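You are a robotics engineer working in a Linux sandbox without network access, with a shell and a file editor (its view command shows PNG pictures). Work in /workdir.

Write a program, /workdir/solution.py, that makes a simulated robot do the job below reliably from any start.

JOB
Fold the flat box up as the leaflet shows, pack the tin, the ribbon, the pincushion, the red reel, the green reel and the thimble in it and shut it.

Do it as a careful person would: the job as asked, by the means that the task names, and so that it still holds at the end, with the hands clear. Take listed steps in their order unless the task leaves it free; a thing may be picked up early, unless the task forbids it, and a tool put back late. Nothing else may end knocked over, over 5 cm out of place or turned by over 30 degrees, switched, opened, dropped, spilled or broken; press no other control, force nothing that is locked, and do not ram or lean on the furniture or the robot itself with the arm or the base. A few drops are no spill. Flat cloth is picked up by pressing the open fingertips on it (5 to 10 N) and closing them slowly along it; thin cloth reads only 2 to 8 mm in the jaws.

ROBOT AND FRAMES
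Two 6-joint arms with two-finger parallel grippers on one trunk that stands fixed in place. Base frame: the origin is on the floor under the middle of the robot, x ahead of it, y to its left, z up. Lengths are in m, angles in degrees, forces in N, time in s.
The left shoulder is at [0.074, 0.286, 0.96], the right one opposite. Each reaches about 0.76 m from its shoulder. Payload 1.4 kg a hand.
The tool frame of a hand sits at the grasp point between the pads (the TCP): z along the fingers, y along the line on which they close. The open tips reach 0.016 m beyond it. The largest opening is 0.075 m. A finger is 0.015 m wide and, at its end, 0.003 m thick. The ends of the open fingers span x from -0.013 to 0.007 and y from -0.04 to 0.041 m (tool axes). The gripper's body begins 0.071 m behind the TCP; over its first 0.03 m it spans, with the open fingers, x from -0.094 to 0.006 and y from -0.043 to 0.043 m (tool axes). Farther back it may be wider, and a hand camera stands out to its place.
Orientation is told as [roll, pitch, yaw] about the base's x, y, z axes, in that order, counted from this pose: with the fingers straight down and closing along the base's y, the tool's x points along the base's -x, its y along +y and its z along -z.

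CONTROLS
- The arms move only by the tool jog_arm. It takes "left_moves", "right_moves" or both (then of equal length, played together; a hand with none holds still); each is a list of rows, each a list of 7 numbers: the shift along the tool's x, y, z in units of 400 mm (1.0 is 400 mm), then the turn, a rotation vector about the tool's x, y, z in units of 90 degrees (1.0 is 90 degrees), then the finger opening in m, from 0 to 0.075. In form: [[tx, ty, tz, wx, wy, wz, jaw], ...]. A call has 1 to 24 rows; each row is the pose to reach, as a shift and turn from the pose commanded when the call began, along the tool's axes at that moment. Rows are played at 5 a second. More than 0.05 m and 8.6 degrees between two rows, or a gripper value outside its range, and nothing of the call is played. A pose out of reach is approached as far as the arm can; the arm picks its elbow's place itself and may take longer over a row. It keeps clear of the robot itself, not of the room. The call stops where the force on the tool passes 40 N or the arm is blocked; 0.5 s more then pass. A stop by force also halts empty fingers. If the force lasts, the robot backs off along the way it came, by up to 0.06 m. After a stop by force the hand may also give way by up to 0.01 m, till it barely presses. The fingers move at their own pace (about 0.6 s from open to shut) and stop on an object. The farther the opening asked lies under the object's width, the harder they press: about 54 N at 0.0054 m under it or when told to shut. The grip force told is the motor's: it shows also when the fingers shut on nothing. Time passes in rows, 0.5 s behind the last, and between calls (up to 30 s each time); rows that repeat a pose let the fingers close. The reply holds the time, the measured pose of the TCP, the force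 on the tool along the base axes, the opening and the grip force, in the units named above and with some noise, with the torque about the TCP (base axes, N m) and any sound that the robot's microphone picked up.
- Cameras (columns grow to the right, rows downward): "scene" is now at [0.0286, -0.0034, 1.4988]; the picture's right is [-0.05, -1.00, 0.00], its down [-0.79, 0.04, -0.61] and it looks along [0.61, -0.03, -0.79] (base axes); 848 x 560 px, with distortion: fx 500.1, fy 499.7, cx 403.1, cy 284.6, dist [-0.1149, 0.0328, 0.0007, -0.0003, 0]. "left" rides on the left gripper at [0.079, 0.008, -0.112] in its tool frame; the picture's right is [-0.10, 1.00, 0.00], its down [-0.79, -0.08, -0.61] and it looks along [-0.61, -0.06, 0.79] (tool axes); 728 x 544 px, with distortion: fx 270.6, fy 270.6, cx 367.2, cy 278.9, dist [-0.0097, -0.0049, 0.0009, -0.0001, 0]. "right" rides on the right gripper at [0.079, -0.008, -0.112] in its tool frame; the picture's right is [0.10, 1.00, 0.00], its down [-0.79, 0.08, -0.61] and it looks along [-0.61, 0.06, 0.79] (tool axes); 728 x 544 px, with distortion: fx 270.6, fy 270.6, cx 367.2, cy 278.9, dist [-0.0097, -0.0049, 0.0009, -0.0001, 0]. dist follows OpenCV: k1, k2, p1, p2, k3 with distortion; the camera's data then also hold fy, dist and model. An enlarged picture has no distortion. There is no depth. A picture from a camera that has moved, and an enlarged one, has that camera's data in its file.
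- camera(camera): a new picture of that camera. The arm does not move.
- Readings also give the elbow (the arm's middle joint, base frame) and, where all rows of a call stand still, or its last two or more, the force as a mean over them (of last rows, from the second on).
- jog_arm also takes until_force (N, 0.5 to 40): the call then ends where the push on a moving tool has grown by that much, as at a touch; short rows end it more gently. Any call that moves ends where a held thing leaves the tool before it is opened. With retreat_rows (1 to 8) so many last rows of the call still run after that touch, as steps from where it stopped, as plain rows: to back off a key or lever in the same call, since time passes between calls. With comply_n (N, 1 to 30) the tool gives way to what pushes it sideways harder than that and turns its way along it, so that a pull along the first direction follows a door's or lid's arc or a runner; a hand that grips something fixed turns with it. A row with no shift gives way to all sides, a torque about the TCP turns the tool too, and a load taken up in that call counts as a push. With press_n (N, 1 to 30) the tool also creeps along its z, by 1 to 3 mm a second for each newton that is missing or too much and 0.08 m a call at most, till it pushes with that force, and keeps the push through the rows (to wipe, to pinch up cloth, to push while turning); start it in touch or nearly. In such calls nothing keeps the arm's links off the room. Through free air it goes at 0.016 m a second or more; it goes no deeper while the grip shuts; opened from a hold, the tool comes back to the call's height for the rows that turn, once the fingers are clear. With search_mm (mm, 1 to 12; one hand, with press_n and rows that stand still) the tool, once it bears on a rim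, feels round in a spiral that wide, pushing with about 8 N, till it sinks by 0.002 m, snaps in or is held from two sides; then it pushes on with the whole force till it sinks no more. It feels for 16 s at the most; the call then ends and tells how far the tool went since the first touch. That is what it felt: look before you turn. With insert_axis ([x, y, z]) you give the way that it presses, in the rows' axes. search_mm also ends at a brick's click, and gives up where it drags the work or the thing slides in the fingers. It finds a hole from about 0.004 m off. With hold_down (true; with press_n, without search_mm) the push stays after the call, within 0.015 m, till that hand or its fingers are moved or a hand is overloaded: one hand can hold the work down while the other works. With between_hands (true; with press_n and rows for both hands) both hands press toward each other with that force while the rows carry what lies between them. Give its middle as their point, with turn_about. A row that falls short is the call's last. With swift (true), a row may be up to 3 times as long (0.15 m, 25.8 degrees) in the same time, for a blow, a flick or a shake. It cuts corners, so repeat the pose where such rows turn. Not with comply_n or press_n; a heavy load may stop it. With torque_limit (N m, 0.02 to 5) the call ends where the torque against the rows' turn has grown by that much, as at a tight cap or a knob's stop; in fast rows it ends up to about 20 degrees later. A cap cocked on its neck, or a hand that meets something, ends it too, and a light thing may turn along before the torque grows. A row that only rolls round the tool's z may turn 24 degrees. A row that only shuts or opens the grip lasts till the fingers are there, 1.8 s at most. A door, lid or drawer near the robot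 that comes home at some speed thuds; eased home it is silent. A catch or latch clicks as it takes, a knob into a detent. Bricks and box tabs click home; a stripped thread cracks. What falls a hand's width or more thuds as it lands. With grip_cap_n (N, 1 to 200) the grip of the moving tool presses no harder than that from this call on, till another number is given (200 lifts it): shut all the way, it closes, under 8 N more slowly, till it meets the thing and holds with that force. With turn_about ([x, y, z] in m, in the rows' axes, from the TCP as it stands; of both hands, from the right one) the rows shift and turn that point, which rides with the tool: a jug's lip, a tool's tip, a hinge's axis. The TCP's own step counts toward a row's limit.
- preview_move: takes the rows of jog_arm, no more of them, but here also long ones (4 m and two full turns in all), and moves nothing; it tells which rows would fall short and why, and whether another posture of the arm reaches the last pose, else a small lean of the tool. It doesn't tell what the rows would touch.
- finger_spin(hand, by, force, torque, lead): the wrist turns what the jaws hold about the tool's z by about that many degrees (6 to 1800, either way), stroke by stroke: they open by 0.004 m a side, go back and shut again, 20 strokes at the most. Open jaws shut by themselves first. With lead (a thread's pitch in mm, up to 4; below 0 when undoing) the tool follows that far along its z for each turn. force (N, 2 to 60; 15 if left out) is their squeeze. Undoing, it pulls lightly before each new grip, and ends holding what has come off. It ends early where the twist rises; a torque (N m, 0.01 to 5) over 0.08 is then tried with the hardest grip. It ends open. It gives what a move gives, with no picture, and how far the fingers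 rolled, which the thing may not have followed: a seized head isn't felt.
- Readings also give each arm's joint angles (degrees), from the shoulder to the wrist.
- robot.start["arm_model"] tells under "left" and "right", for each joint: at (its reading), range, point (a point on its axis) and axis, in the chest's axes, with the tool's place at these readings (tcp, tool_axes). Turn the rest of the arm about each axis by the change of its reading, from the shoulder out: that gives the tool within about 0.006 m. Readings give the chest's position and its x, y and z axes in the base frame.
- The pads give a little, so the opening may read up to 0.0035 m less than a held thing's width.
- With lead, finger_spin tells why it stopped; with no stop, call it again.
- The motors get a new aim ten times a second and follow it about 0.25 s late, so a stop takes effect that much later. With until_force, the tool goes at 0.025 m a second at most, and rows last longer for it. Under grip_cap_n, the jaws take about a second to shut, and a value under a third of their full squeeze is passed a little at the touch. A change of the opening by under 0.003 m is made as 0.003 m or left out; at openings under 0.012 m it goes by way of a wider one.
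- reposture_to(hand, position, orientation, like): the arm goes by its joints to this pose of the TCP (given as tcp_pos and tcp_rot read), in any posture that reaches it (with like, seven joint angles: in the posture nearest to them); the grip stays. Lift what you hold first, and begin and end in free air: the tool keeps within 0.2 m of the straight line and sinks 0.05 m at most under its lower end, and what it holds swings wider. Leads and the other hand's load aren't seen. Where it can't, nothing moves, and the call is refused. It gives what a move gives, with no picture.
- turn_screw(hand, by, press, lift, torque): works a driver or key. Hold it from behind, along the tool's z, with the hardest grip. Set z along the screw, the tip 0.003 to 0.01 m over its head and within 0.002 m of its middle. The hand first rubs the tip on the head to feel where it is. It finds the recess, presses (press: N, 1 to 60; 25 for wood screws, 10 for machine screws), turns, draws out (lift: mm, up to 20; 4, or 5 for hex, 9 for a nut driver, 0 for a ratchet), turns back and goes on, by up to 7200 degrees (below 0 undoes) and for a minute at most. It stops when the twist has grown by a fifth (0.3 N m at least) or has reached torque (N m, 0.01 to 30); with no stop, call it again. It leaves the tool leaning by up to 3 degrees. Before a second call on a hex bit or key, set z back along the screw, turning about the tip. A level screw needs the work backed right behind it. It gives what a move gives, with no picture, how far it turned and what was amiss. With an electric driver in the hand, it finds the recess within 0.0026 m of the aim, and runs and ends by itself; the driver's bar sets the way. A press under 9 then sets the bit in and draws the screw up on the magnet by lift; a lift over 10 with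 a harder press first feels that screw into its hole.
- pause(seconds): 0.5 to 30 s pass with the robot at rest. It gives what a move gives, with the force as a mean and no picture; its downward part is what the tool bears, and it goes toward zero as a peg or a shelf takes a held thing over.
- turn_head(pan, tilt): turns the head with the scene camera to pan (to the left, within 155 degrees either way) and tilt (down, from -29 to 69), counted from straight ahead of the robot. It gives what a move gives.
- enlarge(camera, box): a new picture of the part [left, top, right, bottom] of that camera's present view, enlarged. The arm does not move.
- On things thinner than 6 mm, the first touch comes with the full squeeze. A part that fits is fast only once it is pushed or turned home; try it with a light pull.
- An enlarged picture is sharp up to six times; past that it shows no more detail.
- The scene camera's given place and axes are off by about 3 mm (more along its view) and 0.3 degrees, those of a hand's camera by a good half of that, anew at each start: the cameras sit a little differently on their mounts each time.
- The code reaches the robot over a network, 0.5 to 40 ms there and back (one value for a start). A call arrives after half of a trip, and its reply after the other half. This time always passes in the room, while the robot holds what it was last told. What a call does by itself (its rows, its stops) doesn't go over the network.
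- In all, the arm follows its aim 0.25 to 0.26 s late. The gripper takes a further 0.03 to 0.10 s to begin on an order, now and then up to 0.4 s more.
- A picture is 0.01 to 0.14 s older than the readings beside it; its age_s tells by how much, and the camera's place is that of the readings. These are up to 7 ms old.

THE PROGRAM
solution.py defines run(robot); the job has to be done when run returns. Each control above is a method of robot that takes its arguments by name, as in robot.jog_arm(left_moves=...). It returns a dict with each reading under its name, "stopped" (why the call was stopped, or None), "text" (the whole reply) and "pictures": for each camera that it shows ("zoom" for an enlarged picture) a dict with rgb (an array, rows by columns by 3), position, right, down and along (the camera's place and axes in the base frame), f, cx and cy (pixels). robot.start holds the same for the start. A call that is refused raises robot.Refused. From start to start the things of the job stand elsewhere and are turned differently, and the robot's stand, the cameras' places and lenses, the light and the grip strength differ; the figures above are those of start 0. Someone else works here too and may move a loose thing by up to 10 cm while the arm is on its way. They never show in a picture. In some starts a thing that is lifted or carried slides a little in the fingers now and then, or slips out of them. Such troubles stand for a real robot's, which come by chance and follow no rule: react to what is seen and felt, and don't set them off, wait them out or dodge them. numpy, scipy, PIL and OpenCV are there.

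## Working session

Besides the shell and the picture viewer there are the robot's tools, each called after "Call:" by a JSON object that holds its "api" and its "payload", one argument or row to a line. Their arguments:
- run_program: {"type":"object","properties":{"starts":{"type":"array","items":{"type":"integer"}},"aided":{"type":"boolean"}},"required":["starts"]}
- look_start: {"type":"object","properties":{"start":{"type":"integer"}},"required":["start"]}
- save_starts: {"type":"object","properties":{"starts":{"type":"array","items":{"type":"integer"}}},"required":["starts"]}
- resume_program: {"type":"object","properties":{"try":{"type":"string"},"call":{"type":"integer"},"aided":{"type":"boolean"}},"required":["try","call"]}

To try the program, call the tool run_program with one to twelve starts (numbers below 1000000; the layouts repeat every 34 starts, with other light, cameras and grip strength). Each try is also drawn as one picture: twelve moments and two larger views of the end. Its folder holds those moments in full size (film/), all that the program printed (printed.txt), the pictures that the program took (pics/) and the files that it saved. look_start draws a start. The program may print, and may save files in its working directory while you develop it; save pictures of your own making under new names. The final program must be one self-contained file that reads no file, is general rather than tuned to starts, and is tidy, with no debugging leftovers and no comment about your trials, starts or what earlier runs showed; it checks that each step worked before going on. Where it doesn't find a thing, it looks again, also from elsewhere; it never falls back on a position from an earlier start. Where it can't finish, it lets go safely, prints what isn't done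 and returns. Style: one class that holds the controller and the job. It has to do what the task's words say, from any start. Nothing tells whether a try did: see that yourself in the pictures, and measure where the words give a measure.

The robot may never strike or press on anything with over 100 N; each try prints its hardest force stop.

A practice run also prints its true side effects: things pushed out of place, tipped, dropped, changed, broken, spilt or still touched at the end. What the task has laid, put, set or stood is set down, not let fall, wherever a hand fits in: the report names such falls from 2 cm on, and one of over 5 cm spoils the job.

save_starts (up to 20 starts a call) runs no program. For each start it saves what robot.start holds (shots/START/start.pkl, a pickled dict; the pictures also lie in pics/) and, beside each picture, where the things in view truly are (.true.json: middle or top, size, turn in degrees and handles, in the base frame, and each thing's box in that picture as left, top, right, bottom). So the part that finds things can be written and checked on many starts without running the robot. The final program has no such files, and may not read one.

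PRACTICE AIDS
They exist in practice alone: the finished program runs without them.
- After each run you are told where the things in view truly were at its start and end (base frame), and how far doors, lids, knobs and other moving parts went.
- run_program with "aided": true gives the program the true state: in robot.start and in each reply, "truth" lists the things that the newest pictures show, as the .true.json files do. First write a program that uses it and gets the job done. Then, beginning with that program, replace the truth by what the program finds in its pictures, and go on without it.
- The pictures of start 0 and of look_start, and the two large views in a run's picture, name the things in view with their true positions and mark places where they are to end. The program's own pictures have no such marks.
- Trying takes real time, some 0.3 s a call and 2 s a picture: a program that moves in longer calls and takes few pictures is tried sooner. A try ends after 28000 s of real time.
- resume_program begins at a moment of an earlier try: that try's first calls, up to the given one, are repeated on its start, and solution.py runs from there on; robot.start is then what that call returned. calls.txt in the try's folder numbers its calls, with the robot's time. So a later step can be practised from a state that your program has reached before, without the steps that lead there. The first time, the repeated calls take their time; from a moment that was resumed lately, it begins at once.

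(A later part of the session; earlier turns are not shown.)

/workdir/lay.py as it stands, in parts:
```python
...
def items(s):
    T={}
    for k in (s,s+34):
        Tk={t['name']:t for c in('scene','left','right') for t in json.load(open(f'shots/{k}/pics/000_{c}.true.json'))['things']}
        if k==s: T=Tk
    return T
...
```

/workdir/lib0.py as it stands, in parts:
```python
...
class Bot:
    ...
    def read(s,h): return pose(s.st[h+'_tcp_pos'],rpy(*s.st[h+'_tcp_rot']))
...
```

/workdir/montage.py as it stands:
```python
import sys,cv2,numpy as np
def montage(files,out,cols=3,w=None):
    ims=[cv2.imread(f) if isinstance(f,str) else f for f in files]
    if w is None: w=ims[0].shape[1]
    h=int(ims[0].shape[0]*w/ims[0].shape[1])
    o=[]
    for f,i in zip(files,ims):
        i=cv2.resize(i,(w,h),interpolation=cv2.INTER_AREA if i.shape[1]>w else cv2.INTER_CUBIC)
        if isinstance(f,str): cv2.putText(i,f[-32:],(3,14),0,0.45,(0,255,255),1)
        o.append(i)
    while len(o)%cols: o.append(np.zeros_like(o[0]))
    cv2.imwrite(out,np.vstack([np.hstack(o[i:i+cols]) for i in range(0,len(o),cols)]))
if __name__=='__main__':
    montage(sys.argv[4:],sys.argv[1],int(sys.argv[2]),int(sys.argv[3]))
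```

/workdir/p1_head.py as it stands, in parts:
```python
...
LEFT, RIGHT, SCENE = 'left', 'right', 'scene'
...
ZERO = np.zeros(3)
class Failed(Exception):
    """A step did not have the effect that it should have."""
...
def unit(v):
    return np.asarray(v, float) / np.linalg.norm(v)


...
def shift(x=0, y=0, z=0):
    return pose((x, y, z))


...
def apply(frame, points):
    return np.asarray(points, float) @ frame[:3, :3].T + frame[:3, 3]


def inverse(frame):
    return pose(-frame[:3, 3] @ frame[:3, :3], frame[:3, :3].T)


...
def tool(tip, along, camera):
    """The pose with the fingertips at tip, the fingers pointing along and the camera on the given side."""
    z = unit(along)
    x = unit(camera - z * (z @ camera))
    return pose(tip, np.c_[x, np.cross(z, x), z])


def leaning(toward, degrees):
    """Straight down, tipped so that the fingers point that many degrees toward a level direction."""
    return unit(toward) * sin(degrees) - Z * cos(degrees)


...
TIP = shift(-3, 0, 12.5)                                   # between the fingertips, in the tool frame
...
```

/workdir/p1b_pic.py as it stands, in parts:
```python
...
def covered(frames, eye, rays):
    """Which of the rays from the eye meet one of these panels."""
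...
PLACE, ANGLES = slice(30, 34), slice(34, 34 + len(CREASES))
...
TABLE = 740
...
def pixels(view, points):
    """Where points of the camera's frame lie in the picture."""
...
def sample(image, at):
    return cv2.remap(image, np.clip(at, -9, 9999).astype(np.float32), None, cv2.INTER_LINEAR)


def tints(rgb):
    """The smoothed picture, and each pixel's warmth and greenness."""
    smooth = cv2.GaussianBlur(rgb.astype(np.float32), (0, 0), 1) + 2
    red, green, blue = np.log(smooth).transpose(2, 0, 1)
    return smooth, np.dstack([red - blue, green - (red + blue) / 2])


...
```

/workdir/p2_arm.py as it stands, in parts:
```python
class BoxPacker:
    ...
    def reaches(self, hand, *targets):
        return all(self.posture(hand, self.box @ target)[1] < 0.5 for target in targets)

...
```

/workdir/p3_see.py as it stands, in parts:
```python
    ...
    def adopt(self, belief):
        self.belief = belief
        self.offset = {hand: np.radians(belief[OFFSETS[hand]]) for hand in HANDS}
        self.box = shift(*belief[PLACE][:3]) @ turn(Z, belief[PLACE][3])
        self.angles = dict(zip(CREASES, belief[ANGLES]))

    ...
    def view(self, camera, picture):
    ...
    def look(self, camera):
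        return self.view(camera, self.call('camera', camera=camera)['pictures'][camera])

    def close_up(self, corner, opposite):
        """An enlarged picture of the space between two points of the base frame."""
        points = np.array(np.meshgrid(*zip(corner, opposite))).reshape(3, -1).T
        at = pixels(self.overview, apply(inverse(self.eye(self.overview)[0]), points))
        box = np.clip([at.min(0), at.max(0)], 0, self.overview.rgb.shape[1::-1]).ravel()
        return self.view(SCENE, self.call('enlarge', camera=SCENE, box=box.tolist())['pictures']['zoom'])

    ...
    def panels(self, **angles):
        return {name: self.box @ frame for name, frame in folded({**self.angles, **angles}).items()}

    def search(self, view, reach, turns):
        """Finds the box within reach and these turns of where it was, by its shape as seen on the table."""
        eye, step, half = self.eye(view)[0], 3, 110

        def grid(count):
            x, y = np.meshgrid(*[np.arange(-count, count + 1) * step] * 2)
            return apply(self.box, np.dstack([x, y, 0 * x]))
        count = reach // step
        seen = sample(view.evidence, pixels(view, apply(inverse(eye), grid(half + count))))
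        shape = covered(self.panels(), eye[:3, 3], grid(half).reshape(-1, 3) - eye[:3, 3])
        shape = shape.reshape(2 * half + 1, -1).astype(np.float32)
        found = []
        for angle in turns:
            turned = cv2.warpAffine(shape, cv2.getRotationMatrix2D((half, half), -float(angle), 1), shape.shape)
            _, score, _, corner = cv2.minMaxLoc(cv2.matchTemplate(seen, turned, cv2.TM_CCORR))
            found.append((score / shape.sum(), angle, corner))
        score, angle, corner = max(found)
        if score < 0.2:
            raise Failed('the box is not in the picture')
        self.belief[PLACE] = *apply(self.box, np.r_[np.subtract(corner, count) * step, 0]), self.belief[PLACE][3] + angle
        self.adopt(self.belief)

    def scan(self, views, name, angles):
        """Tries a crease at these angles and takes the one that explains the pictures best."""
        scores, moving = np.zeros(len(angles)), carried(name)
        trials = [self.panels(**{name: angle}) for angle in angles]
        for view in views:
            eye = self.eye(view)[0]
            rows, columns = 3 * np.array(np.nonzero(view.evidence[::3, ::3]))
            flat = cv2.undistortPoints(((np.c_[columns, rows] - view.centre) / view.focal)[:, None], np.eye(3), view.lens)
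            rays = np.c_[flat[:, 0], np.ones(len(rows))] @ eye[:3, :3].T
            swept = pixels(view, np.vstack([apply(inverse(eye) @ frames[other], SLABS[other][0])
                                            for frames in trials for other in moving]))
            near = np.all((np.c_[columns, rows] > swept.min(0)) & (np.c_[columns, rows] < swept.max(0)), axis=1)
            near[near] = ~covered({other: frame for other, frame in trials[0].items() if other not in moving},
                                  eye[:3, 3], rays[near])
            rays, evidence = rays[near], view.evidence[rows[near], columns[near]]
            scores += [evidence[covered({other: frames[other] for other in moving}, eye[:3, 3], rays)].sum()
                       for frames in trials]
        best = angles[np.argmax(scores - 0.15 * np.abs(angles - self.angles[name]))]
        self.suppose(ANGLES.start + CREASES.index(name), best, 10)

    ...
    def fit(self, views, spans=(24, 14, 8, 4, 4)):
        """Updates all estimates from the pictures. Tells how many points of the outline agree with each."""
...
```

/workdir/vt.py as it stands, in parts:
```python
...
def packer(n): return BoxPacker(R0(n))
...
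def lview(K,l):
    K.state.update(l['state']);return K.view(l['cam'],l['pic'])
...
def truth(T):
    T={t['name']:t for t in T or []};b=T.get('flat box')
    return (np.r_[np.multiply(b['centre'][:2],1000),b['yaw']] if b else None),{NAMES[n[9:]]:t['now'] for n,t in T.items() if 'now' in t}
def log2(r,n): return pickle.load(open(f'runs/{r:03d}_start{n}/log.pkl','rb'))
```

View /workdir/tmp/m1.png

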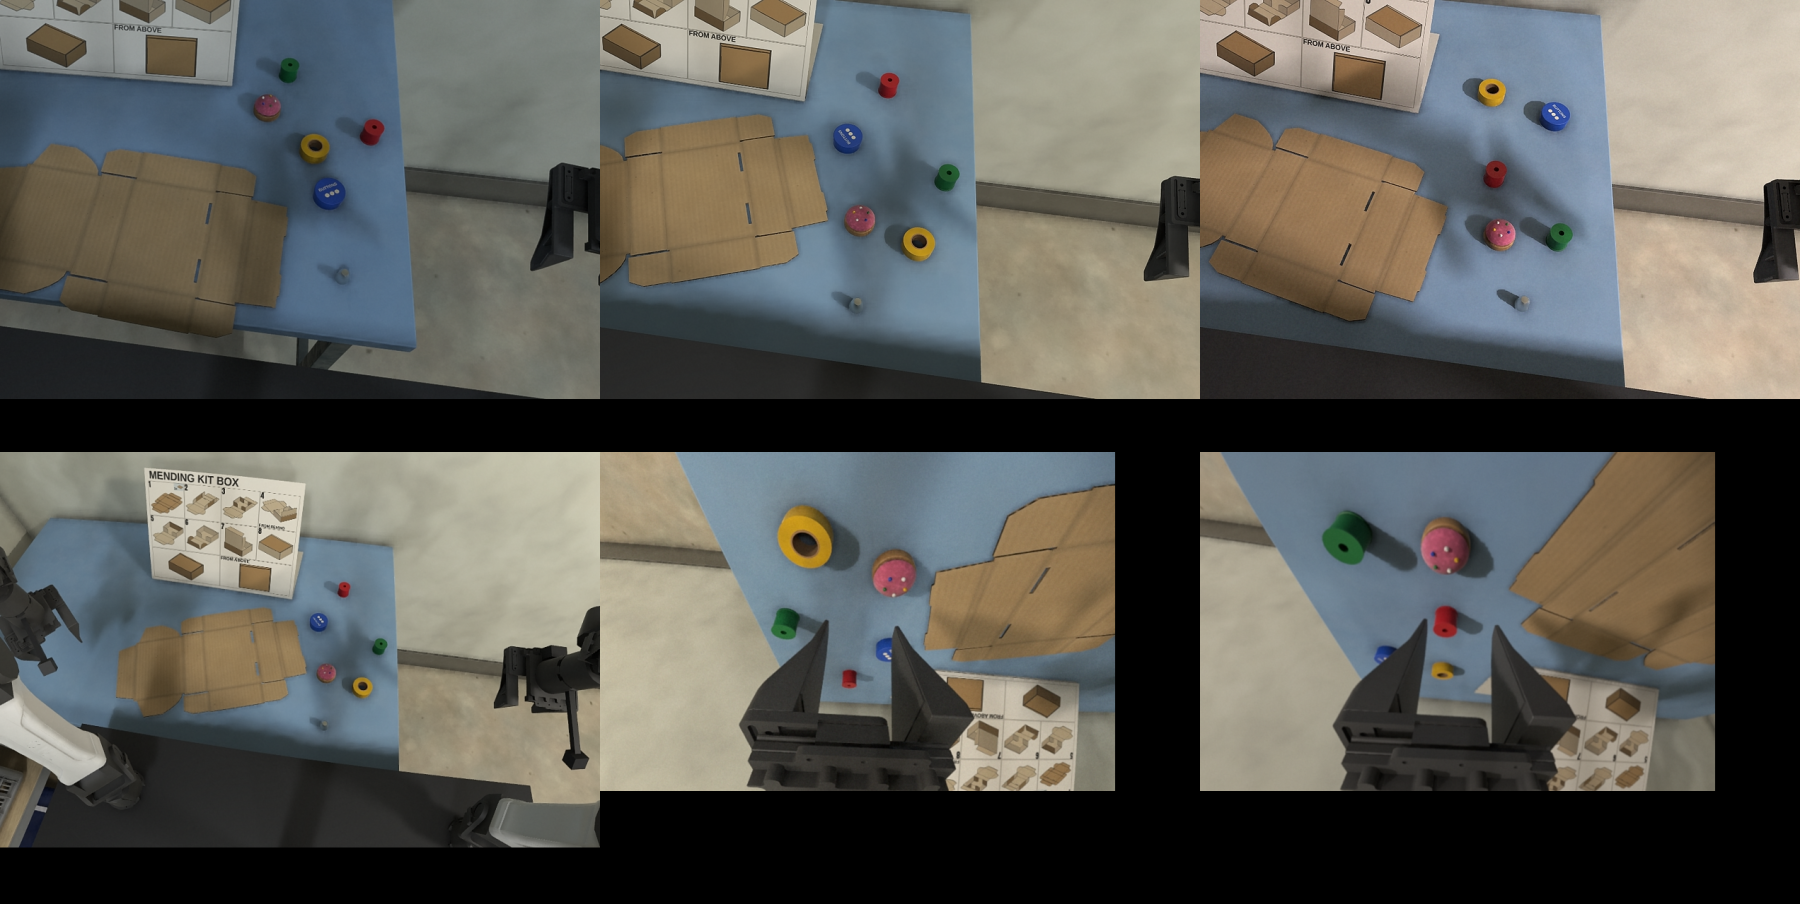

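```bash
cd /workdir && cat > tmp/t10.py <<'E'
exec(open('vt.py').read())
K=packer(19);K.box=shift(z=740)
for lean in(0,10,20,25,30,35,40,45,50,55,60,65,70):
    o=[]
    for z in(12,22):
        r=400
        while K.reaches(RIGHT,tool((60+r+5,-300,z),leaning(X,lean),-X)): r+=5
        o.append(r)
    t=tool((0,0,12),leaning(X,lean),-X);print(lean,o,'cam',apply(t@inverse(TIP),[90,0,-122])[[0,2]].round(),'body',apply(t@inverse(TIP),[6,0,-71])[[0,2]].round())
A=[]
for n in range(20):
    I={}
    for c in('scene','left','right'):
        for t in json.load(open(f'shots/{n}/pics/000_{c}.true.json'))['things']:
            if not t['name'].startswith('flat'): I[t['name']]=np.multiply(t['centre'][:2],1000)
    print(n,' '.join('%s(%d,%d)r%d'%(k[:3],*v,np.hypot(v[0]-60,v[1]+300)) for k,v in I.items() if np.hypot(v[0]-60,v[1]+300)>640 or v[1]>-45),'| gap',int(min(np.linalg.norm(a-b) for a in I.values() for b in I.values() if a is not b)))
E
python3 tmp/t10.py; cat old/geo.py | head -30
```

```text
0 [490, 490] cam [-93. 146.] body [-9. 96.]
10 [535, 535] cam [-115.  128.] body [-23.  93.]
20 [580, 580] cam [-133.  107.] body [-37.  87.]
25 [605, 600] cam [-141.   95.] body [-43.  84.]
30 [625, 625] cam [-148.   82.] body [-50.  80.]
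35 [645, 645] cam [-153.   69.] body [-55.  75.]
40 [665, 665] cam [-158.   55.] body [-61.  70.]
45 [685, 685] cam [-161.   41.] body [-65.  65.]
50 [700, 700] cam [-163.   27.] body [-70.  59.]
55 [715, 715] cam [-164.   13.] body [-74.  53.]
60 [730, 730] cam [-163.   -1.] body [-77.  46.]
65 [740, 745] cam [-161.  -15.] body [-79.  39.]
70 [400, 400] cam [-158.  -29.] body [-82.  32.]
0 gre(787,-256)r728 | gap 67
1  | gap 69
2 rib(737,-75)r713 red(637,19)r659 | gap 88
3 rib(683,-71)r663 gre(322,54)r440 | gap 81
4  | gap 79
5 tin(518,-27)r533 thi(252,-12)r346 | gap 86
6  | gap 75
7 rib(500,76)r578 gre(557,-13)r573 | gap 98
8  | gap 76
9  | gap 72
10  | gap 85
11 thi(326,-24)r383 | gap 72
12 tin(547,-9)r567 pin(400,-41)r427 red(666,-70)r648 | gap 92
13 tin(438,-2)r481 gre(667,-17)r669 thi(682,-70)r663 | gap 55
14  | gap 70
15 rib(695,-11)r697 gre(590,17)r617 | gap 81
16 tin(320,39)r427 rib(524,1)r553 pin(665,13)r681 gre(390,-37)r421 thi(466,28)r521 | gap 63
17 pin(294,23)r398 thi(600,3)r619 | gap 66
18  | gap 75
19 pin(611,-41)r608 gre(695,-74)r674 | gap 84
import json,glob,numpy as np,collections
acc=collections.defaultdict(list)
for s in sorted(int(x.split('/')[1]) for x in glob.glob('shots/*')):
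    T={}
    for c in ['scene','left','right']:
        for t in json.load(open(f'shots/{s}/pics/000_{c}.true.json'))['things']: T[t['name']]=t
    b=T['flat box']; c=np.array(b['centre']); y=b['yaw']

    # refine yaw
    a=np.radians(y);R=np.array([[np.cos(a),-np.sin(a),0],[np.sin(a),np.cos(a),0],[0,0,1]])
    if s>=34 and s<42: print(s,c,y,T.get('tin',{}).get('centre'))
    for n,t in T.items():
        if 'pivot' in t:
            acc[n].append(np.r_[R.T@(np.array(t['centre'])-c),R.T@(np.array(t['pivot'])-c),R.T@np.array(t['axis']),R.T@(np.array(t['handles'][0])-c) if 'handles' in t else [0,0,0],t['now']])
np.set_printoptions(precision=1,suppress=True,linewidth=200)
for n,v in acc.items():
    v=np.array(v);m=v.mean(0)
    print(f'{n[9:]:18s}',len(v),'c',m[:2]*1000,'piv',m[3:6]*1000,'ax',m[6:9],'h',m[9:11]*1000,'sd',v.std(0)[[3,4,12]]*1000)
```

```bash
cd /workdir && cat >> p1b_pic.py <<'E'


def grid(centre, reach, step):
    """Points of a level square; x grows with the column and y with the row."""
    x, y = np.meshgrid(*[np.arange(-(reach // step), reach // step + 1) * step] * 2)
    return centre + np.dstack([x, y, 0 * x])


def disc(radius):
    """A filter that gives the mean over a disc."""
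    inside = np.linalg.norm(grid(ZERO, int(radius) + 1, 1), axis=2) <= radius
    return inside / inside.sum()


def thing(radius, height, middle, warmth, greenness):
    """A round thing: middle is the height of the middle of its coloured part, whose tint lies in these ranges."""
    return SimpleNamespace(radius=radius, height=height, middle=middle, tints=np.transpose([warmth, greenness]))


THINGS = {'tin': thing(24, 20, 10, (-3, -0.3), (-0.5, 0.1)),
          'pincushion': thing(23, 28, 17, (0.4, 1.15), (-0.8, -0.24)),
          'ribbon': thing(23, 20, 10, (1.2, 4), (0.22, 2)),
          'red reel': thing(16, 30, 15, (1.12, 4), (-2, -0.38)),
          'green reel': thing(16, 30, 15, (-1, 0.65), (0.33, 2)),
          'thimble': thing(10, 23, 11, (0.13, 0.55), (-0.12, 0.12))}
E
python3 - <<'E'
s=open('/workdir/p3_see.py').read()
a=s.index("    def search(self");b=s.index("    def scan(self")
s=s[:a]+'''    def seen_at(self, view, points):
        """Where points of the base frame lie in the picture."""
        return pixels(view, apply(inverse(self.eye(view)[0]), points))

    def search(self, view, reach, turns):
        """Finds the box within reach and these turns of where it was, by its shape as seen on the table."""
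        eye, step, half = self.eye(view)[0][:3, 3], 3, 110
        seen = sample(view.evidence, self.seen_at(view, apply(self.box, grid(ZERO, half * step + reach, step))))
        shape = covered(self.panels(), eye, apply(self.box, grid(ZERO, half * step, step)).reshape(-1, 3) - eye)
        shape = shape.reshape(2 * half + 1, -1).astype(np.float32)
        found = []
        for angle in turns:
            turned = cv2.warpAffine(shape, cv2.getRotationMatrix2D((half, half), -float(angle), 1), shape.shape)
            _, score, _, corner = cv2.minMaxLoc(cv2.matchTemplate(seen, turned, cv2.TM_CCORR))
            found.append((score / shape.sum(), angle, np.subtract(corner, reach // step) * step))
        score, angle, offset = max(found, key=lambda entry: entry[0])
        if score < 0.2:
            raise Failed('the box is not in the picture')
        yaw = (self.belief[PLACE][3] + angle + 180) % 360 - 180
        self.belief[PLACE] = *apply(self.box, np.r_[offset, 0]), yaw
        self.adopt(self.belief)

'''+s[b:]
s=s.replace("at = pixels(self.overview, apply(inverse(self.eye(self.overview)[0]), points))","at = self.seen_at(self.overview, points)")
s+='''
    def survey(self, *hands, reach=111, **ranges):
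        """Measures where the box is and how its creases stand, from the head and these hands; the named
        creases may lie anywhere in their ranges."""
        middle = apply(self.box, (0, 50, 0))
        views = [self.close_up(middle - (250, 330, 0), middle + (250, 330, 60))] + [self.look(hand) for hand in hands]
        self.search(views[0], reach, np.arange(-21, 22, 3))
        self.spread[PLACE, PLACE] += np.diag([10, 10, 0, 4]) ** 2
        self.spread[ANGLES, ANGLES] += np.diag([4 if angle > 5 else 1 for angle in self.angles.values()]) ** 2
        for name, (low, high) in ranges.items():
            self.scan(views, name, np.arange(low, high, 3))
        if sum(self.fit(views)) < 60:
            raise Failed('the box does not look as it should')
        return views

    # ---------------------------------------------------------------- seeing the table and the things

    def measure_table(self):
        """Finds the table's free top, its near edge and the foot of the leaflet's stand."""
        self.cells = grid(np.array([500, 100, TABLE]), 450, 5)
        eye = self.eye(self.overview)[0][:3, 3]
        top = sample(self.overview.evidence, self.seen_at(self.overview, self.cells)) < -0.5
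        top |= covered(self.panels(), eye, self.cells.reshape(-1, 3) - eye).reshape(top.shape)
        top = cv2.morphologyEx(np.pad(top, 12).astype(np.uint8), cv2.MORPH_CLOSE, np.ones((17, 17)))[12:-12, 12:-12]
        x, y = self.cells[0, :, 0], self.cells[:, 0, 1]
        self.edge = np.percentile(x[top[(y > -80) & (y < 400)].argmax(1)], 80) + 8
        beyond = (top[(y > 60) & (y < 480)] == 0) & (x > self.edge + 200) | (x == x[-1])
        self.leaflet = np.percentile(x[beyond.argmax(1)], 3)
        self.room = cv2.distanceTransform(top * (x > self.edge).astype(np.uint8), cv2.DIST_L2, 5) * 5

    def spot(self, view, name, centre, reach):
        """Where the thing stands within reach of centre, or None."""
        item, step = THINGS[name], 2
        points = grid(np.r_[centre[:2], self.box[2, 3] + item.middle], reach + 50, step)
        at = self.seen_at(view, points)
        tint, light = sample(view.tint, at), sample(view.rgb, at).max(2)
        ground = np.abs(sample(view.evidence, at)) > 0.5
        own = np.all((tint > item.tints[0]) & (tint < item.tints[1]), axis=2) & (light > 20)
        if name == 'thimble':
            own &= light > 0.45 * np.median(light[ground] if ground.any() else light)
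        own = cv2.morphologyEx(own.astype(np.uint8), cv2.MORPH_OPEN, np.ones((3, 3)))
        _, labels, stats, _ = cv2.connectedComponentsWithStats(cv2.morphologyEx(own, cv2.MORPH_CLOSE, np.ones((3, 3))))
        found = []
        for label in np.flatnonzero(stats[1:, cv2.CC_STAT_AREA] * step ** 2 > item.radius ** 2) + 1:
            hull = cv2.convexHull(cv2.findNonZero((labels == label).astype(np.uint8)))
            moments = cv2.moments(hull)
            place = points[0, 0] + np.array([moments['m10'], moments['m01'], 0]) * step / moments['m00']
            slant = unit(place - self.eye(view)[0][:3, 3])
            expected = np.pi * item.radius ** 2 + 4 * item.radius * (item.height - item.middle) * np.hypot(*slant[:2]) / -slant[2]
            filled = cv2.fillConvexPoly(np.zeros_like(own), hull, 1)
            around = cv2.dilate(filled, np.ones((11, 11))) > cv2.dilate(filled, np.ones((5, 5)))
            size = filled.sum() * step ** 2 / expected
            score = min(size, 1 / size) * min(1, 1.3 * own[filled > 0].mean())
            score *= ground[around].mean() ** 2 if name == 'thimble' else 1
            if score > 0.3 and np.abs(place - centre)[:2].max() < reach:
                found.append((score, place - Z * item.middle))
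        return max(found, key=lambda entry: entry[0])[1] if found else None
'''
open('/workdir/p3_see.py','w').write(s)
E
cat > tmp/t11.py <<'E'
exec(open('vt.py').read())
E={k:[] for k in THINGS}
def test(K,v,T,tag,c=None):
    for t in T:
        if t['name'] in THINGS and 'box' in t:
            tr=np.multiply(t['centre'],1000);p=K.spot(v,t['name'],np.array([510,-100,0]) if c is None else tr+[15,-10,0],320 if c is None else 50)
            if p is None or np.linalg.norm((p-tr)[:2])>18: print(tag,t['name'],None if p is None else (p-tr)[:2].round(),end='; ')
            else: E[t['name']].append((p-tr-K.d)[:2])
for n in list(range(20))+list(range(34,54)):
    K=packer(n);v=K.view(SCENE,K.state['pictures'][SCENE]);T=json.load(open(f'shots/{n}/pics/000_scene.true.json'))['things']
    K.search(v,240,np.arange(-180,180,4));K.fit([v],(8,4));K.d=np.r_[K.belief[PLACE][:2]-truth(T)[0][:2],0];test(K,v,T,n)
print();[print(k,len(e),np.median(e,0),np.std(e,0)) for k,e in E.items()]
for n in(12,10):
    L=log2(58,n);K=packer(n);K.view(LEFT,K.state['pictures'][LEFT]);K.overview=v=lview(K,L[0]);K.search(v,270,np.arange(-180,180,4));K.fit([lview(K,L[1])],(14,8,4));t=time.time();K.measure_table();print(n,K.edge,K.leaflet,time.time()-t)
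    seen=set()
    for l in L[3:]: K.fit([lview(K,l)],(24,14,8,4,4) if l['cam'] in seen else(48,36,24,14,8,4,4));seen.add(l['cam'])
    d=np.r_[K.belief[PLACE][:2]-truth(L[0]['truth'])[0][:2],0]
    for l in [L[2]]+L[-14:-12]+L[-3:]:
        v=lview(K,l);t=time.time();print(l['cam'],*['%s%s'%(t['name'][:3],None if p is None else (p-np.multiply(t['centre'],1000)-d)[:2].round()) for t in L[2]['truth'] if t['name'] in THINGS for p in[K.spot(v,t['name'],np.array([510,-100,0]),320)]],'%.1f'%(time.time()-t))
E
python3 tmp/t11.py
```

```text
2 thimble [-38. 321.]; 4 thimble None; 5 pincushion None; 6 thimble [ 60. 321.]; 7 thimble [-53. 223.]; 8 thimble [-95.  84.]; 9 thimble [ 41. 169.]; 10 tin None; 10 thimble [ 41. 255.]; 11 thimble None; 12 green reel None; 12 thimble [122. 178.]; 15 thimble [-32. 287.]; 16 red reel None; 16 thimble [185. 132.]; 18 thimble [-67. 331.]; 19 thimble [115. 117.]; 36 thimble None; 38 thimble [ 35. 156.]; 42 thimble [212. 219.]; 43 tin None; 43 thimble [ 38. 163.]; 44 tin None; 44 thimble [ 44. 255.]; 45 thimble [ 42. 205.]; 46 thimble [129. 175.]; 49 thimble [ 60. 312.]; 52 thimble [246. 303.]; 53 thimble [-14. 209.]; 
tin 37 [ 1.5 -0.9] [1.4 0.8]
pincushion 39 [-1.4  0.2] [1.4 1. ]
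ribbon 39 [ 1.6 -0.5] [1.5 1.6]
red reel 38 [ 1.6 -0.8] [1.1 0.8]
green reel 39 [ 1.2 -0.8] [1.7 1.2]
thimble 17 [ 2.3 -2.1] [1.8 1.5]
12 203.0 635.0 0.011970281600952148
scene tin[ 2. -0.] rib[ 3. -2.] pin[ 1. -1.] red[3. 1.] gre[ 3. -1.] thiNone 0.1
right tinNone ribNone pinNone redNone greNone thiNone 0.1
right tin[ 6. 14.] rib[ 7. -3.] pin[4. 1.] redNone gre[10. -1.] thi[284. 260.] 0.1
right tin[  2. -11.] rib[ 5. -4.] pin[ 1. -3.] red[2. 1.] gre[ 7. -3.] thi[274. 231.] 0.1
right tin[ 2. -1.] rib[ 3. -3.] pin[ 4. -6.] red[3. 1.] greNone thi[ 4. -6.] 0.1
right tin[ 7. 15.] ribNone pinNone redNone greNone thiNone 0.1
10 203.0 610.0 0.011290550231933594
scene tin[ 1. -0.] rib[1. 1.] pin[-2.  1.] red[-0. -0.] gre[ 1. -1.] thiNone 0.1
right tinNone ribNone pinNone redNone greNone thiNone 0.1
right tin[ 6. -1.] ribNone pin[0. 1.] red[ 5. -1.] gre[ 4. -4.] thiNone 0.1
right tin[ -6. -11.] rib[ 0. -2.] pin[-0. -2.] red[ 4. -2.] gre[ 5. -5.] thiNone 0.1
right tinNone rib[ 1. -2.] pin[ 2. -4.] red[ 1. -1.] greNone thi[ 1. -5.] 0.1
right tinNone ribNone pinNone redNone greNone thiNone 0.1
```

```bash
cd /workdir && cat > tmp/t12.py <<'E'
exec(open('vt.py').read())
O=[]
def crop(K,v,T):
    for t in T:
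        if t['name']=='thimble' and 'box' in t:
            b=t['box'];c=((b[0]+b[2])/2,(b[1]+b[3])/2);r=max(b[2]-b[0],b[3]-b[1])*1.5;M=np.array([[60/r,0,60-c[0]*60/r],[0,60/r,60-c[1]*60/r]])
            a=cv2.warpAffine(v.rgb[...,::-1],M,(120,120),flags=cv2.INTER_CUBIC);w=cv2.warpAffine(v.tint[...,0],M,(120,120))
            O.append(np.vstack([a,cv2.applyColorMap(np.clip((w+.2)*255/.8,0,255).astype(np.uint8),cv2.COLORMAP_JET)]))
for n in(19,12,10):
    L=log2(58,n);K=packer(n);lview(K,L[0]);crop(K,lview(K,L[2]),L[2]['truth'])
    for l in L[-3:-1]: crop(K,lview(K,l),l['truth'])
for n in list(range(20))+list(range(34,54)):
    K=packer(n)
    for c in(LEFT,):
        crop(K,K.view(c,K.state['pictures'][c]),json.load(open(f'shots/{n}/pics/000_{c}.true.json'))['things'])
montage(O[:36],'tmp/m1.png',12,120)
E
python3 tmp/t12.py
```

```text
(no output)
```

View /workdir/tmp/m1.png

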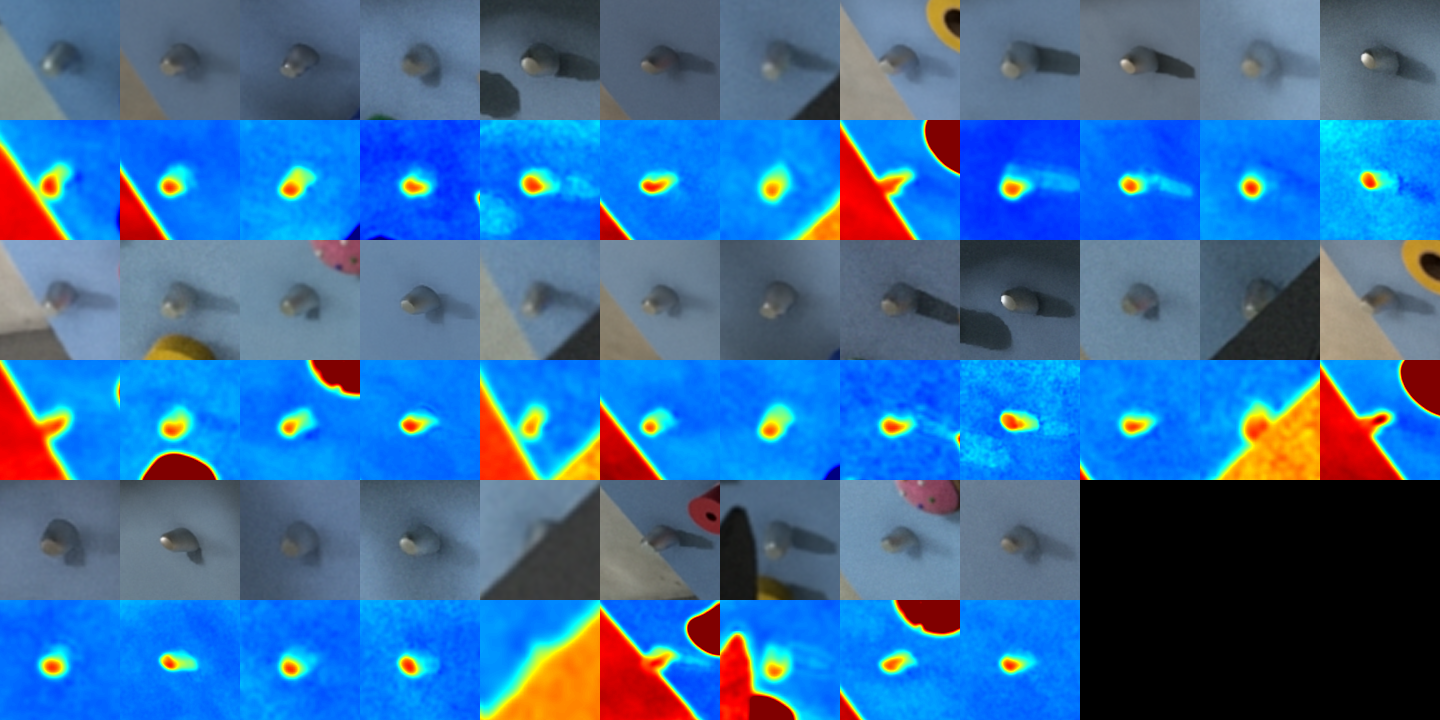

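```bash
cd /workdir && python3 - <<'E'
s=open('/workdir/p1b_pic.py').read()
a=s.index("def disc(");b=s.index("def thing(")
s=s[:a]+s[b:]
a=s.index("def thing(")
s=s[:a]+'''def thing(radius, height, shown, middle, warmth, greenness):
    """A round thing. The part of it whose tint lies in these ranges has the radius shown and its middle that high."""
    return SimpleNamespace(radius=radius, height=height, shown=shown, middle=middle, tints=np.transpose([warmth, greenness]))


THINGS = {'tin': thing(24, 20, 24, 10, (-3, -0.3), (-0.5, 0.1)),
          'pincushion': thing(23, 28, 21, 18, (0.4, 1.15), (-0.8, -0.24)),
          'ribbon': thing(23, 20, 23, 11, (1.2, 4), (0.22, 2)),
          'red reel': thing(16, 30, 16, 16, (1.12, 4), (-2, -0.38)),
          'green reel': thing(16, 30, 16, 16, (-1, 0.65), (0.33, 2)),
          'thimble': thing(10, 23, 7, 20, (0.22, 0.6), (-0.12, 0.12))}
'''
open('/workdir/p1b_pic.py','w').write(s)
s=open('/workdir/p3_see.py').read()
s=s.replace("item, step = THINGS[name], 2","item, step = THINGS[name], 1.5")
s=s.replace("* step ** 2 > item.radius ** 2)","* step ** 2 > item.shown ** 2)")
s=s.replace("expected = np.pi * item.radius ** 2 + 4 * item.radius * (item.height - item.middle) * np.hypot(*slant[:2]) / -slant[2]","expected = item.shown * (np.pi * item.shown - 4 * (item.height - item.middle) * np.hypot(*slant[:2]) / slant[2])")
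s=s.replace("np.ones((11, 11))) > cv2.dilate(filled, np.ones((5, 5)))","np.ones((15, 15))) > cv2.dilate(filled, np.ones((7, 7)))")
s=s.replace("""            score *= ground[around].mean() ** 2 if name == 'thimble' else 1
""","""            if name == 'thimble':
                score *= ground[around].mean() * min(1, 0.5 * filled.sum() / cv2.minEnclosingCircle(hull)[1] ** 2)
""")
s=s.replace("if score > 0.3 and np.abs(place - centre)[:2].max() < reach:","if score > 0.25 and np.abs(place - centre)[:2].max() < reach and self.space(place) > 0:")
s=s.replace('''    def spot(self''','''    def space(self, points):
        """How far points of the base frame are from the rim of the table's free top."""
        column, row = np.clip(np.rint((points - self.cells[0, 0])[..., :2] / 5), 0, len(self.room) - 1).astype(int).T
        return self.room[row, column]

    def spot(self''')
open('/workdir/p3_see.py','w').write(s)
s=open('tmp/t11.py').read()
s=s.replace("K.d=np.r_","K.overview=v;K.measure_table();K.room+=(K.cells[...,1]<100)*1;K.d=np.r_").replace("for t in L[2]['truth'] if","for t in L[2]['truth']+[a for a in L[0]['truth'] if a['name']=='thimble'] if")
open('tmp/t11.py','w').write(s)
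E
python3 tmp/t11.py
```

```text
3 thimble [ -4. 169.]; 5 pincushion None; 7 thimble [-169.   87.]; 9 thimble [117. 200.]; 10 tin None; 10 thimble [120. 236.]; 11 thimble [121. 164.]; 12 green reel None; 16 red reel None; 16 thimble [40. 50.]; 19 thimble [ 77. 204.]; 43 tin None; 44 tin None; 53 thimble [127. 380.]; 
tin 37 [ 1.5 -0.8] [1.3 0.7]
pincushion 39 [-1.9  0.3] [1.3 1. ]
ribbon 39 [ 0.6 -0.2] [1.5 1.7]
red reel 38 [ 1.  -0.7] [1.1 0.8]
green reel 39 [ 1.1 -0.7] [1.6 1.2]
thimble 32 [-1.2 -0.5] [1.9 1. ]
12 203.0 635.0 0.010770320892333984
scene tin[2. 0.] rib[ 3. -1.] pin[ 1. -1.] red[2. 1.] gre[ 3. -0.] thi[ 3. -2.] thi[ 3. -2.] 0.2
right tinNone ribNone pinNone redNone greNone thiNone thiNone 0.1
right tin[ 6. 14.] rib[ 6. -2.] pin[3. 1.] redNone gre[ 9. -0.] thi[121. 172.] thi[121. 172.] 0.2
right tin[  2. -10.] rib[ 5. -3.] pin[ 1. -3.] red[-0.  1.] gre[ 6. -2.] thiNone thiNone 0.2
right tin[ 2. -1.] rib[ 3. -4.] pin[ 4. -7.] red[ 2. -0.] greNone thi[ 13. -13.] thi[ 13. -13.] 0.2
right tin[ 6. 15.] ribNone pinNone redNone greNone thiNone thiNone 0.1
10 203.0 610.0 0.011243820190429688
scene tin[ 2. -0.] rib[0. 1.] pin[-3.  1.] red[-0. -0.] gre[-0. -1.] thi[-1. -1.] thi[-1. -1.] 0.1
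right tinNone ribNone pinNone redNone greNone thi[198. 342.] thi[198. 342.] 0.1
right tin[ 6. -1.] ribNone pin[0. 1.] red[ 4. -1.] gre[ 4. -3.] thiNone thiNone 0.1
right tin[ -6. -11.] rib[-2. -2.] pin[-1. -2.] red[ 3. -2.] gre[ 4. -5.] thi[391.  62.] thi[391.  62.] 0.1
right tinNone rib[-0. -3.] pin[ 2. -5.] red[ 2. -1.] greNone thi[ 7. -7.] thi[ 7. -7.] 0.1
right tinNone ribNone pinNone redNone greNone thi[197. 340.] thi[197. 340.] 0.1
```

```bash
cd /workdir && head -14 runs/047_start19/printed.txt | cut -c1-170; echo; head -24 runs/046_start19/printed.txt | cut -c1-170; echo; cut -c1-190 runs/057_start19/printed.txt; grep -n "def call" -A3 p2_arm.py
```

```text
# click 327 t369
start w11.2 g15 z15.2 90.1 72.2 108.0
full w8.3 g58 z15.0 90.0 72.3 107.9
down w8.3 g58 z8.6 90.0 72.3 107.9
open w20.5 g0 z17.5 89.8 69.7 108.7
cap12 w9.0 g22 z18.0 89.9 71.7 108.5
   note heard: click, click
down w9.0 g22 z6.8 89.7 80.6 99.9
full w9.0 g22 z6.5 89.7 80.7 99.8
free w29.8 g0 z94.0 89.5 80.4 98.7
   done wt=80 lfe=90 iw=99 fw=90 ls=91 lbe=90 rs=89 box(16,16,2 y0 t0)
['stopped', 'clock', 'chest position', 'chest axes', 'head pan, tilt', 'arm_model', 'taken', 'every row is in reach', 'text', 'truth', 'pictures', 'heard']
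# trials 359 t392
15 6 17 7 0 (-0.2 3.5 1.9) (-1.6 1.1 0.0) (2.3 14.0 15.4)

# carry 327 t369
{'arm_model', 'text', 'pictures', 'every row is in reach', 'truth', 'clock', 'stopped', 'taken', 'head pan, tilt', 'chest position', 'chest axes'}
6, 1.26, 25.13]
right_moment: [-0.05, 0.03, -0.03]
right_grip_width: 0.0
right_finger_force: 44.6
right_joint angles: [51.4, 48.0, 0.0, 73.7, 42.2, 103.3, 44.5]
right_elbow: [0.195, -0.1309, 1.137]
right joints allow a turn about the tool's z of: [70.0, -170.0]
chest position: [-0.0004, 0.0, 0.9601]
chest axes: [[1.0, 0.0, 0.0003], [0.0, 1.0, 0.0], [-0.0003, 0.0, 1.0]]
head pan, tilt: [25.0, 62.1]
   pressed r(-23,-59,54.8) e(-13,0,-5) w0.0 f(-1,1,26) wt=70 lfe=90 iw=108 fw=90 ls=91 rfe=90 lbe=90 rs=88 box(14,12,2 y1 t0)
   done wt=70 lfe=90 iw=108 fw=90 ls=91 rfe=90 lbe=90 box(15,13,2 y1 t0)
# wing1 345 t383
   lift l(94,184,24.9) e(-6,0,5) w50.9 f(13,2,-2) 
   lifted l(87,183,46.5) e(-11,-1,10) w50.2 f(-8,-1,1) rlw=9 lbe=90 rbe=90 ls=91 box(1,3,2 y0 t0)
     95 F2.7 lag2 l(61,202,34.3) e(2,-1,-0) w43.8 f(9,1,-0)
     112 F3.2 lag2 l(57,202,32.8) e(2,-1,-1) w34.6 f(8,1,-0)
     128 F3.8 lag-4 l(47,202,27.3) e(-2,-1,-3) w30.1 f(7,0,0)
     142 F3.9 lag-7 l(40,202,19.5) e(-3,-1,-6) w30.1 f(8,-0,1)
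     163 F3.7 lag-4 l(36,202,11.3) e(-1,-1,-4) w29.8 f(3,-1,4)
     163 F3.0 lag-4 l(37,202,11.3) e(-1,-1,-4) w29.8 f(2,-1,3)
   over l(37,201,11.5) e(-0,-2,-4) w29.8 f(-0,-1,2) rlw=168 lbe=90 rbe=90 ls=91 box(1,3,2 y0 t0)

# shut 611 t646
   half l(-17,47,65.6) e(-5,1,-0) w73.0 f(-0,2,3) r(-8,-59,48.2) e(-8,-1,-9) w0.0 f(0,-0,12) wt=80 iw=99 fw=90 l=49 bw=90 lf=67 lbe=90 llw=95 rbe=92 ls=91 box(-0,0,1 y0 t0)
    lf=67 l=48 bw=90 lbe=90 llw=95 rbe=92 wt=80 ls=91 rlw=97 box(0,-2,1 y0 t0)
   bent l(-15,42,62.2) e(-3,-2,-1) w73.0 f(3,3,-1) r(10,-59,107.8) e(-0,-0,4) w0.0 f(0,-2,4) lf=86 l=55 bw=90 lbe=90 wt=80 llw=95 iw=99 fw=90 box(0,-3,1 y0 t0)
   bent l(-15,42,55.7) e(-3,-1,-2) w73.0 f(3,4,1) r(10,-60,88.9) e(-0,0,4) w0.0 f(1,-2,3) lf=95 bw=86 l=68 wt=80 lbe=90 iw=99 fw=90 llw=95 ls=91 box(0,-2,1 y0 t0)
    lf=95 bw=86 l=68 wt=80 lbe=90 iw=99 fw=90 llw=95 ls=91 box(0,-2,1 y0 t0)
   in l(-16,42,46.8) e(-4,-1,2) w73.3 f(-1,2,5) r(10,-61,55.4) e(-0,2,2) w0.0 f(0,-2,2) wt=80 lf=105 bw=86 iw=99 fw=90 l=76 lbe=90 lfe=90 llw=95 box(0,-2,1 y0 t0)
    wt=80 lf=105 bw=86 iw=99 fw=90 l=76 lbe=90 lfe=90 llw=95 box(0,-2,1 y0 t0)
   let go l(-15,44,40.7) e(-3,1,-3) w73.3 f(0,-0,6) r(1,-102,106.1) e(1,3,1) w0.0 f(-1,0,-3) bw=87 l=81 lbe=90 wt=80 lf=94 llw=95 ls=91 fw=90 iw=99 box(0,-1,1 y0 t0)
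   pressed l(-15,50,31.7) e(-3,7,-12) w73.0 f(-0,0,2) r(-4,-53,48.3) e(-4,-5,-8) w0.0 f(1,1,6) wt=80 bw=88 iw=99 lf=84 fw=90 lbe=90 l=95 lfe=90 llw=95 box(-0,0,1 y0 t0)
   left off l(-12,113,122.1) e(0,0,-1) w73.0 f(-1,-1,-2) r(-4,-53,48.2) e(-4,-5,-8) w0.0 f(1,0,6) wt=80 iw=99 lf=84 fw=90 l=95 lfe=90 llw=95 ls=91 rlw=96 box(-0,0,1 y0 t0)
   free l(-12,113,122.7) e(-0,0,-1) w73.0 f(0,0,-2) r(-2,-110,110.6) e(-2,-2,-5) w0.0 f(5,4,-0) wt=80 fw=90 iw=99 lf=84 lfe=90 bw=88 lbe=90 l=95 llw=95 ls=91 box(-0,0,1 y0 t0)
   later wt=80 fw=90 iw=99 lf=84 lfe=90 bw=88 lbe=90 l=95 llw=95 ls=91 box(-0,0,1 y0 t0)
   later wt=80 fw=90 iw=99 lf=84 lfe=90 bw=88 lbe=90 l=95 llw=95 ls=91 box(-0,0,1 y0 t0)
# fin 669 t753
    lbe=90 bw=88 llw=95 ls=91 l=95 box(-0,0,1 y0 t0)
# end 674 t760
30:    def call(self, name, **arguments):
31-        reply = getattr(self.robot, name)(**arguments)
32-        self.state.update(reply)
33-        return reply
```

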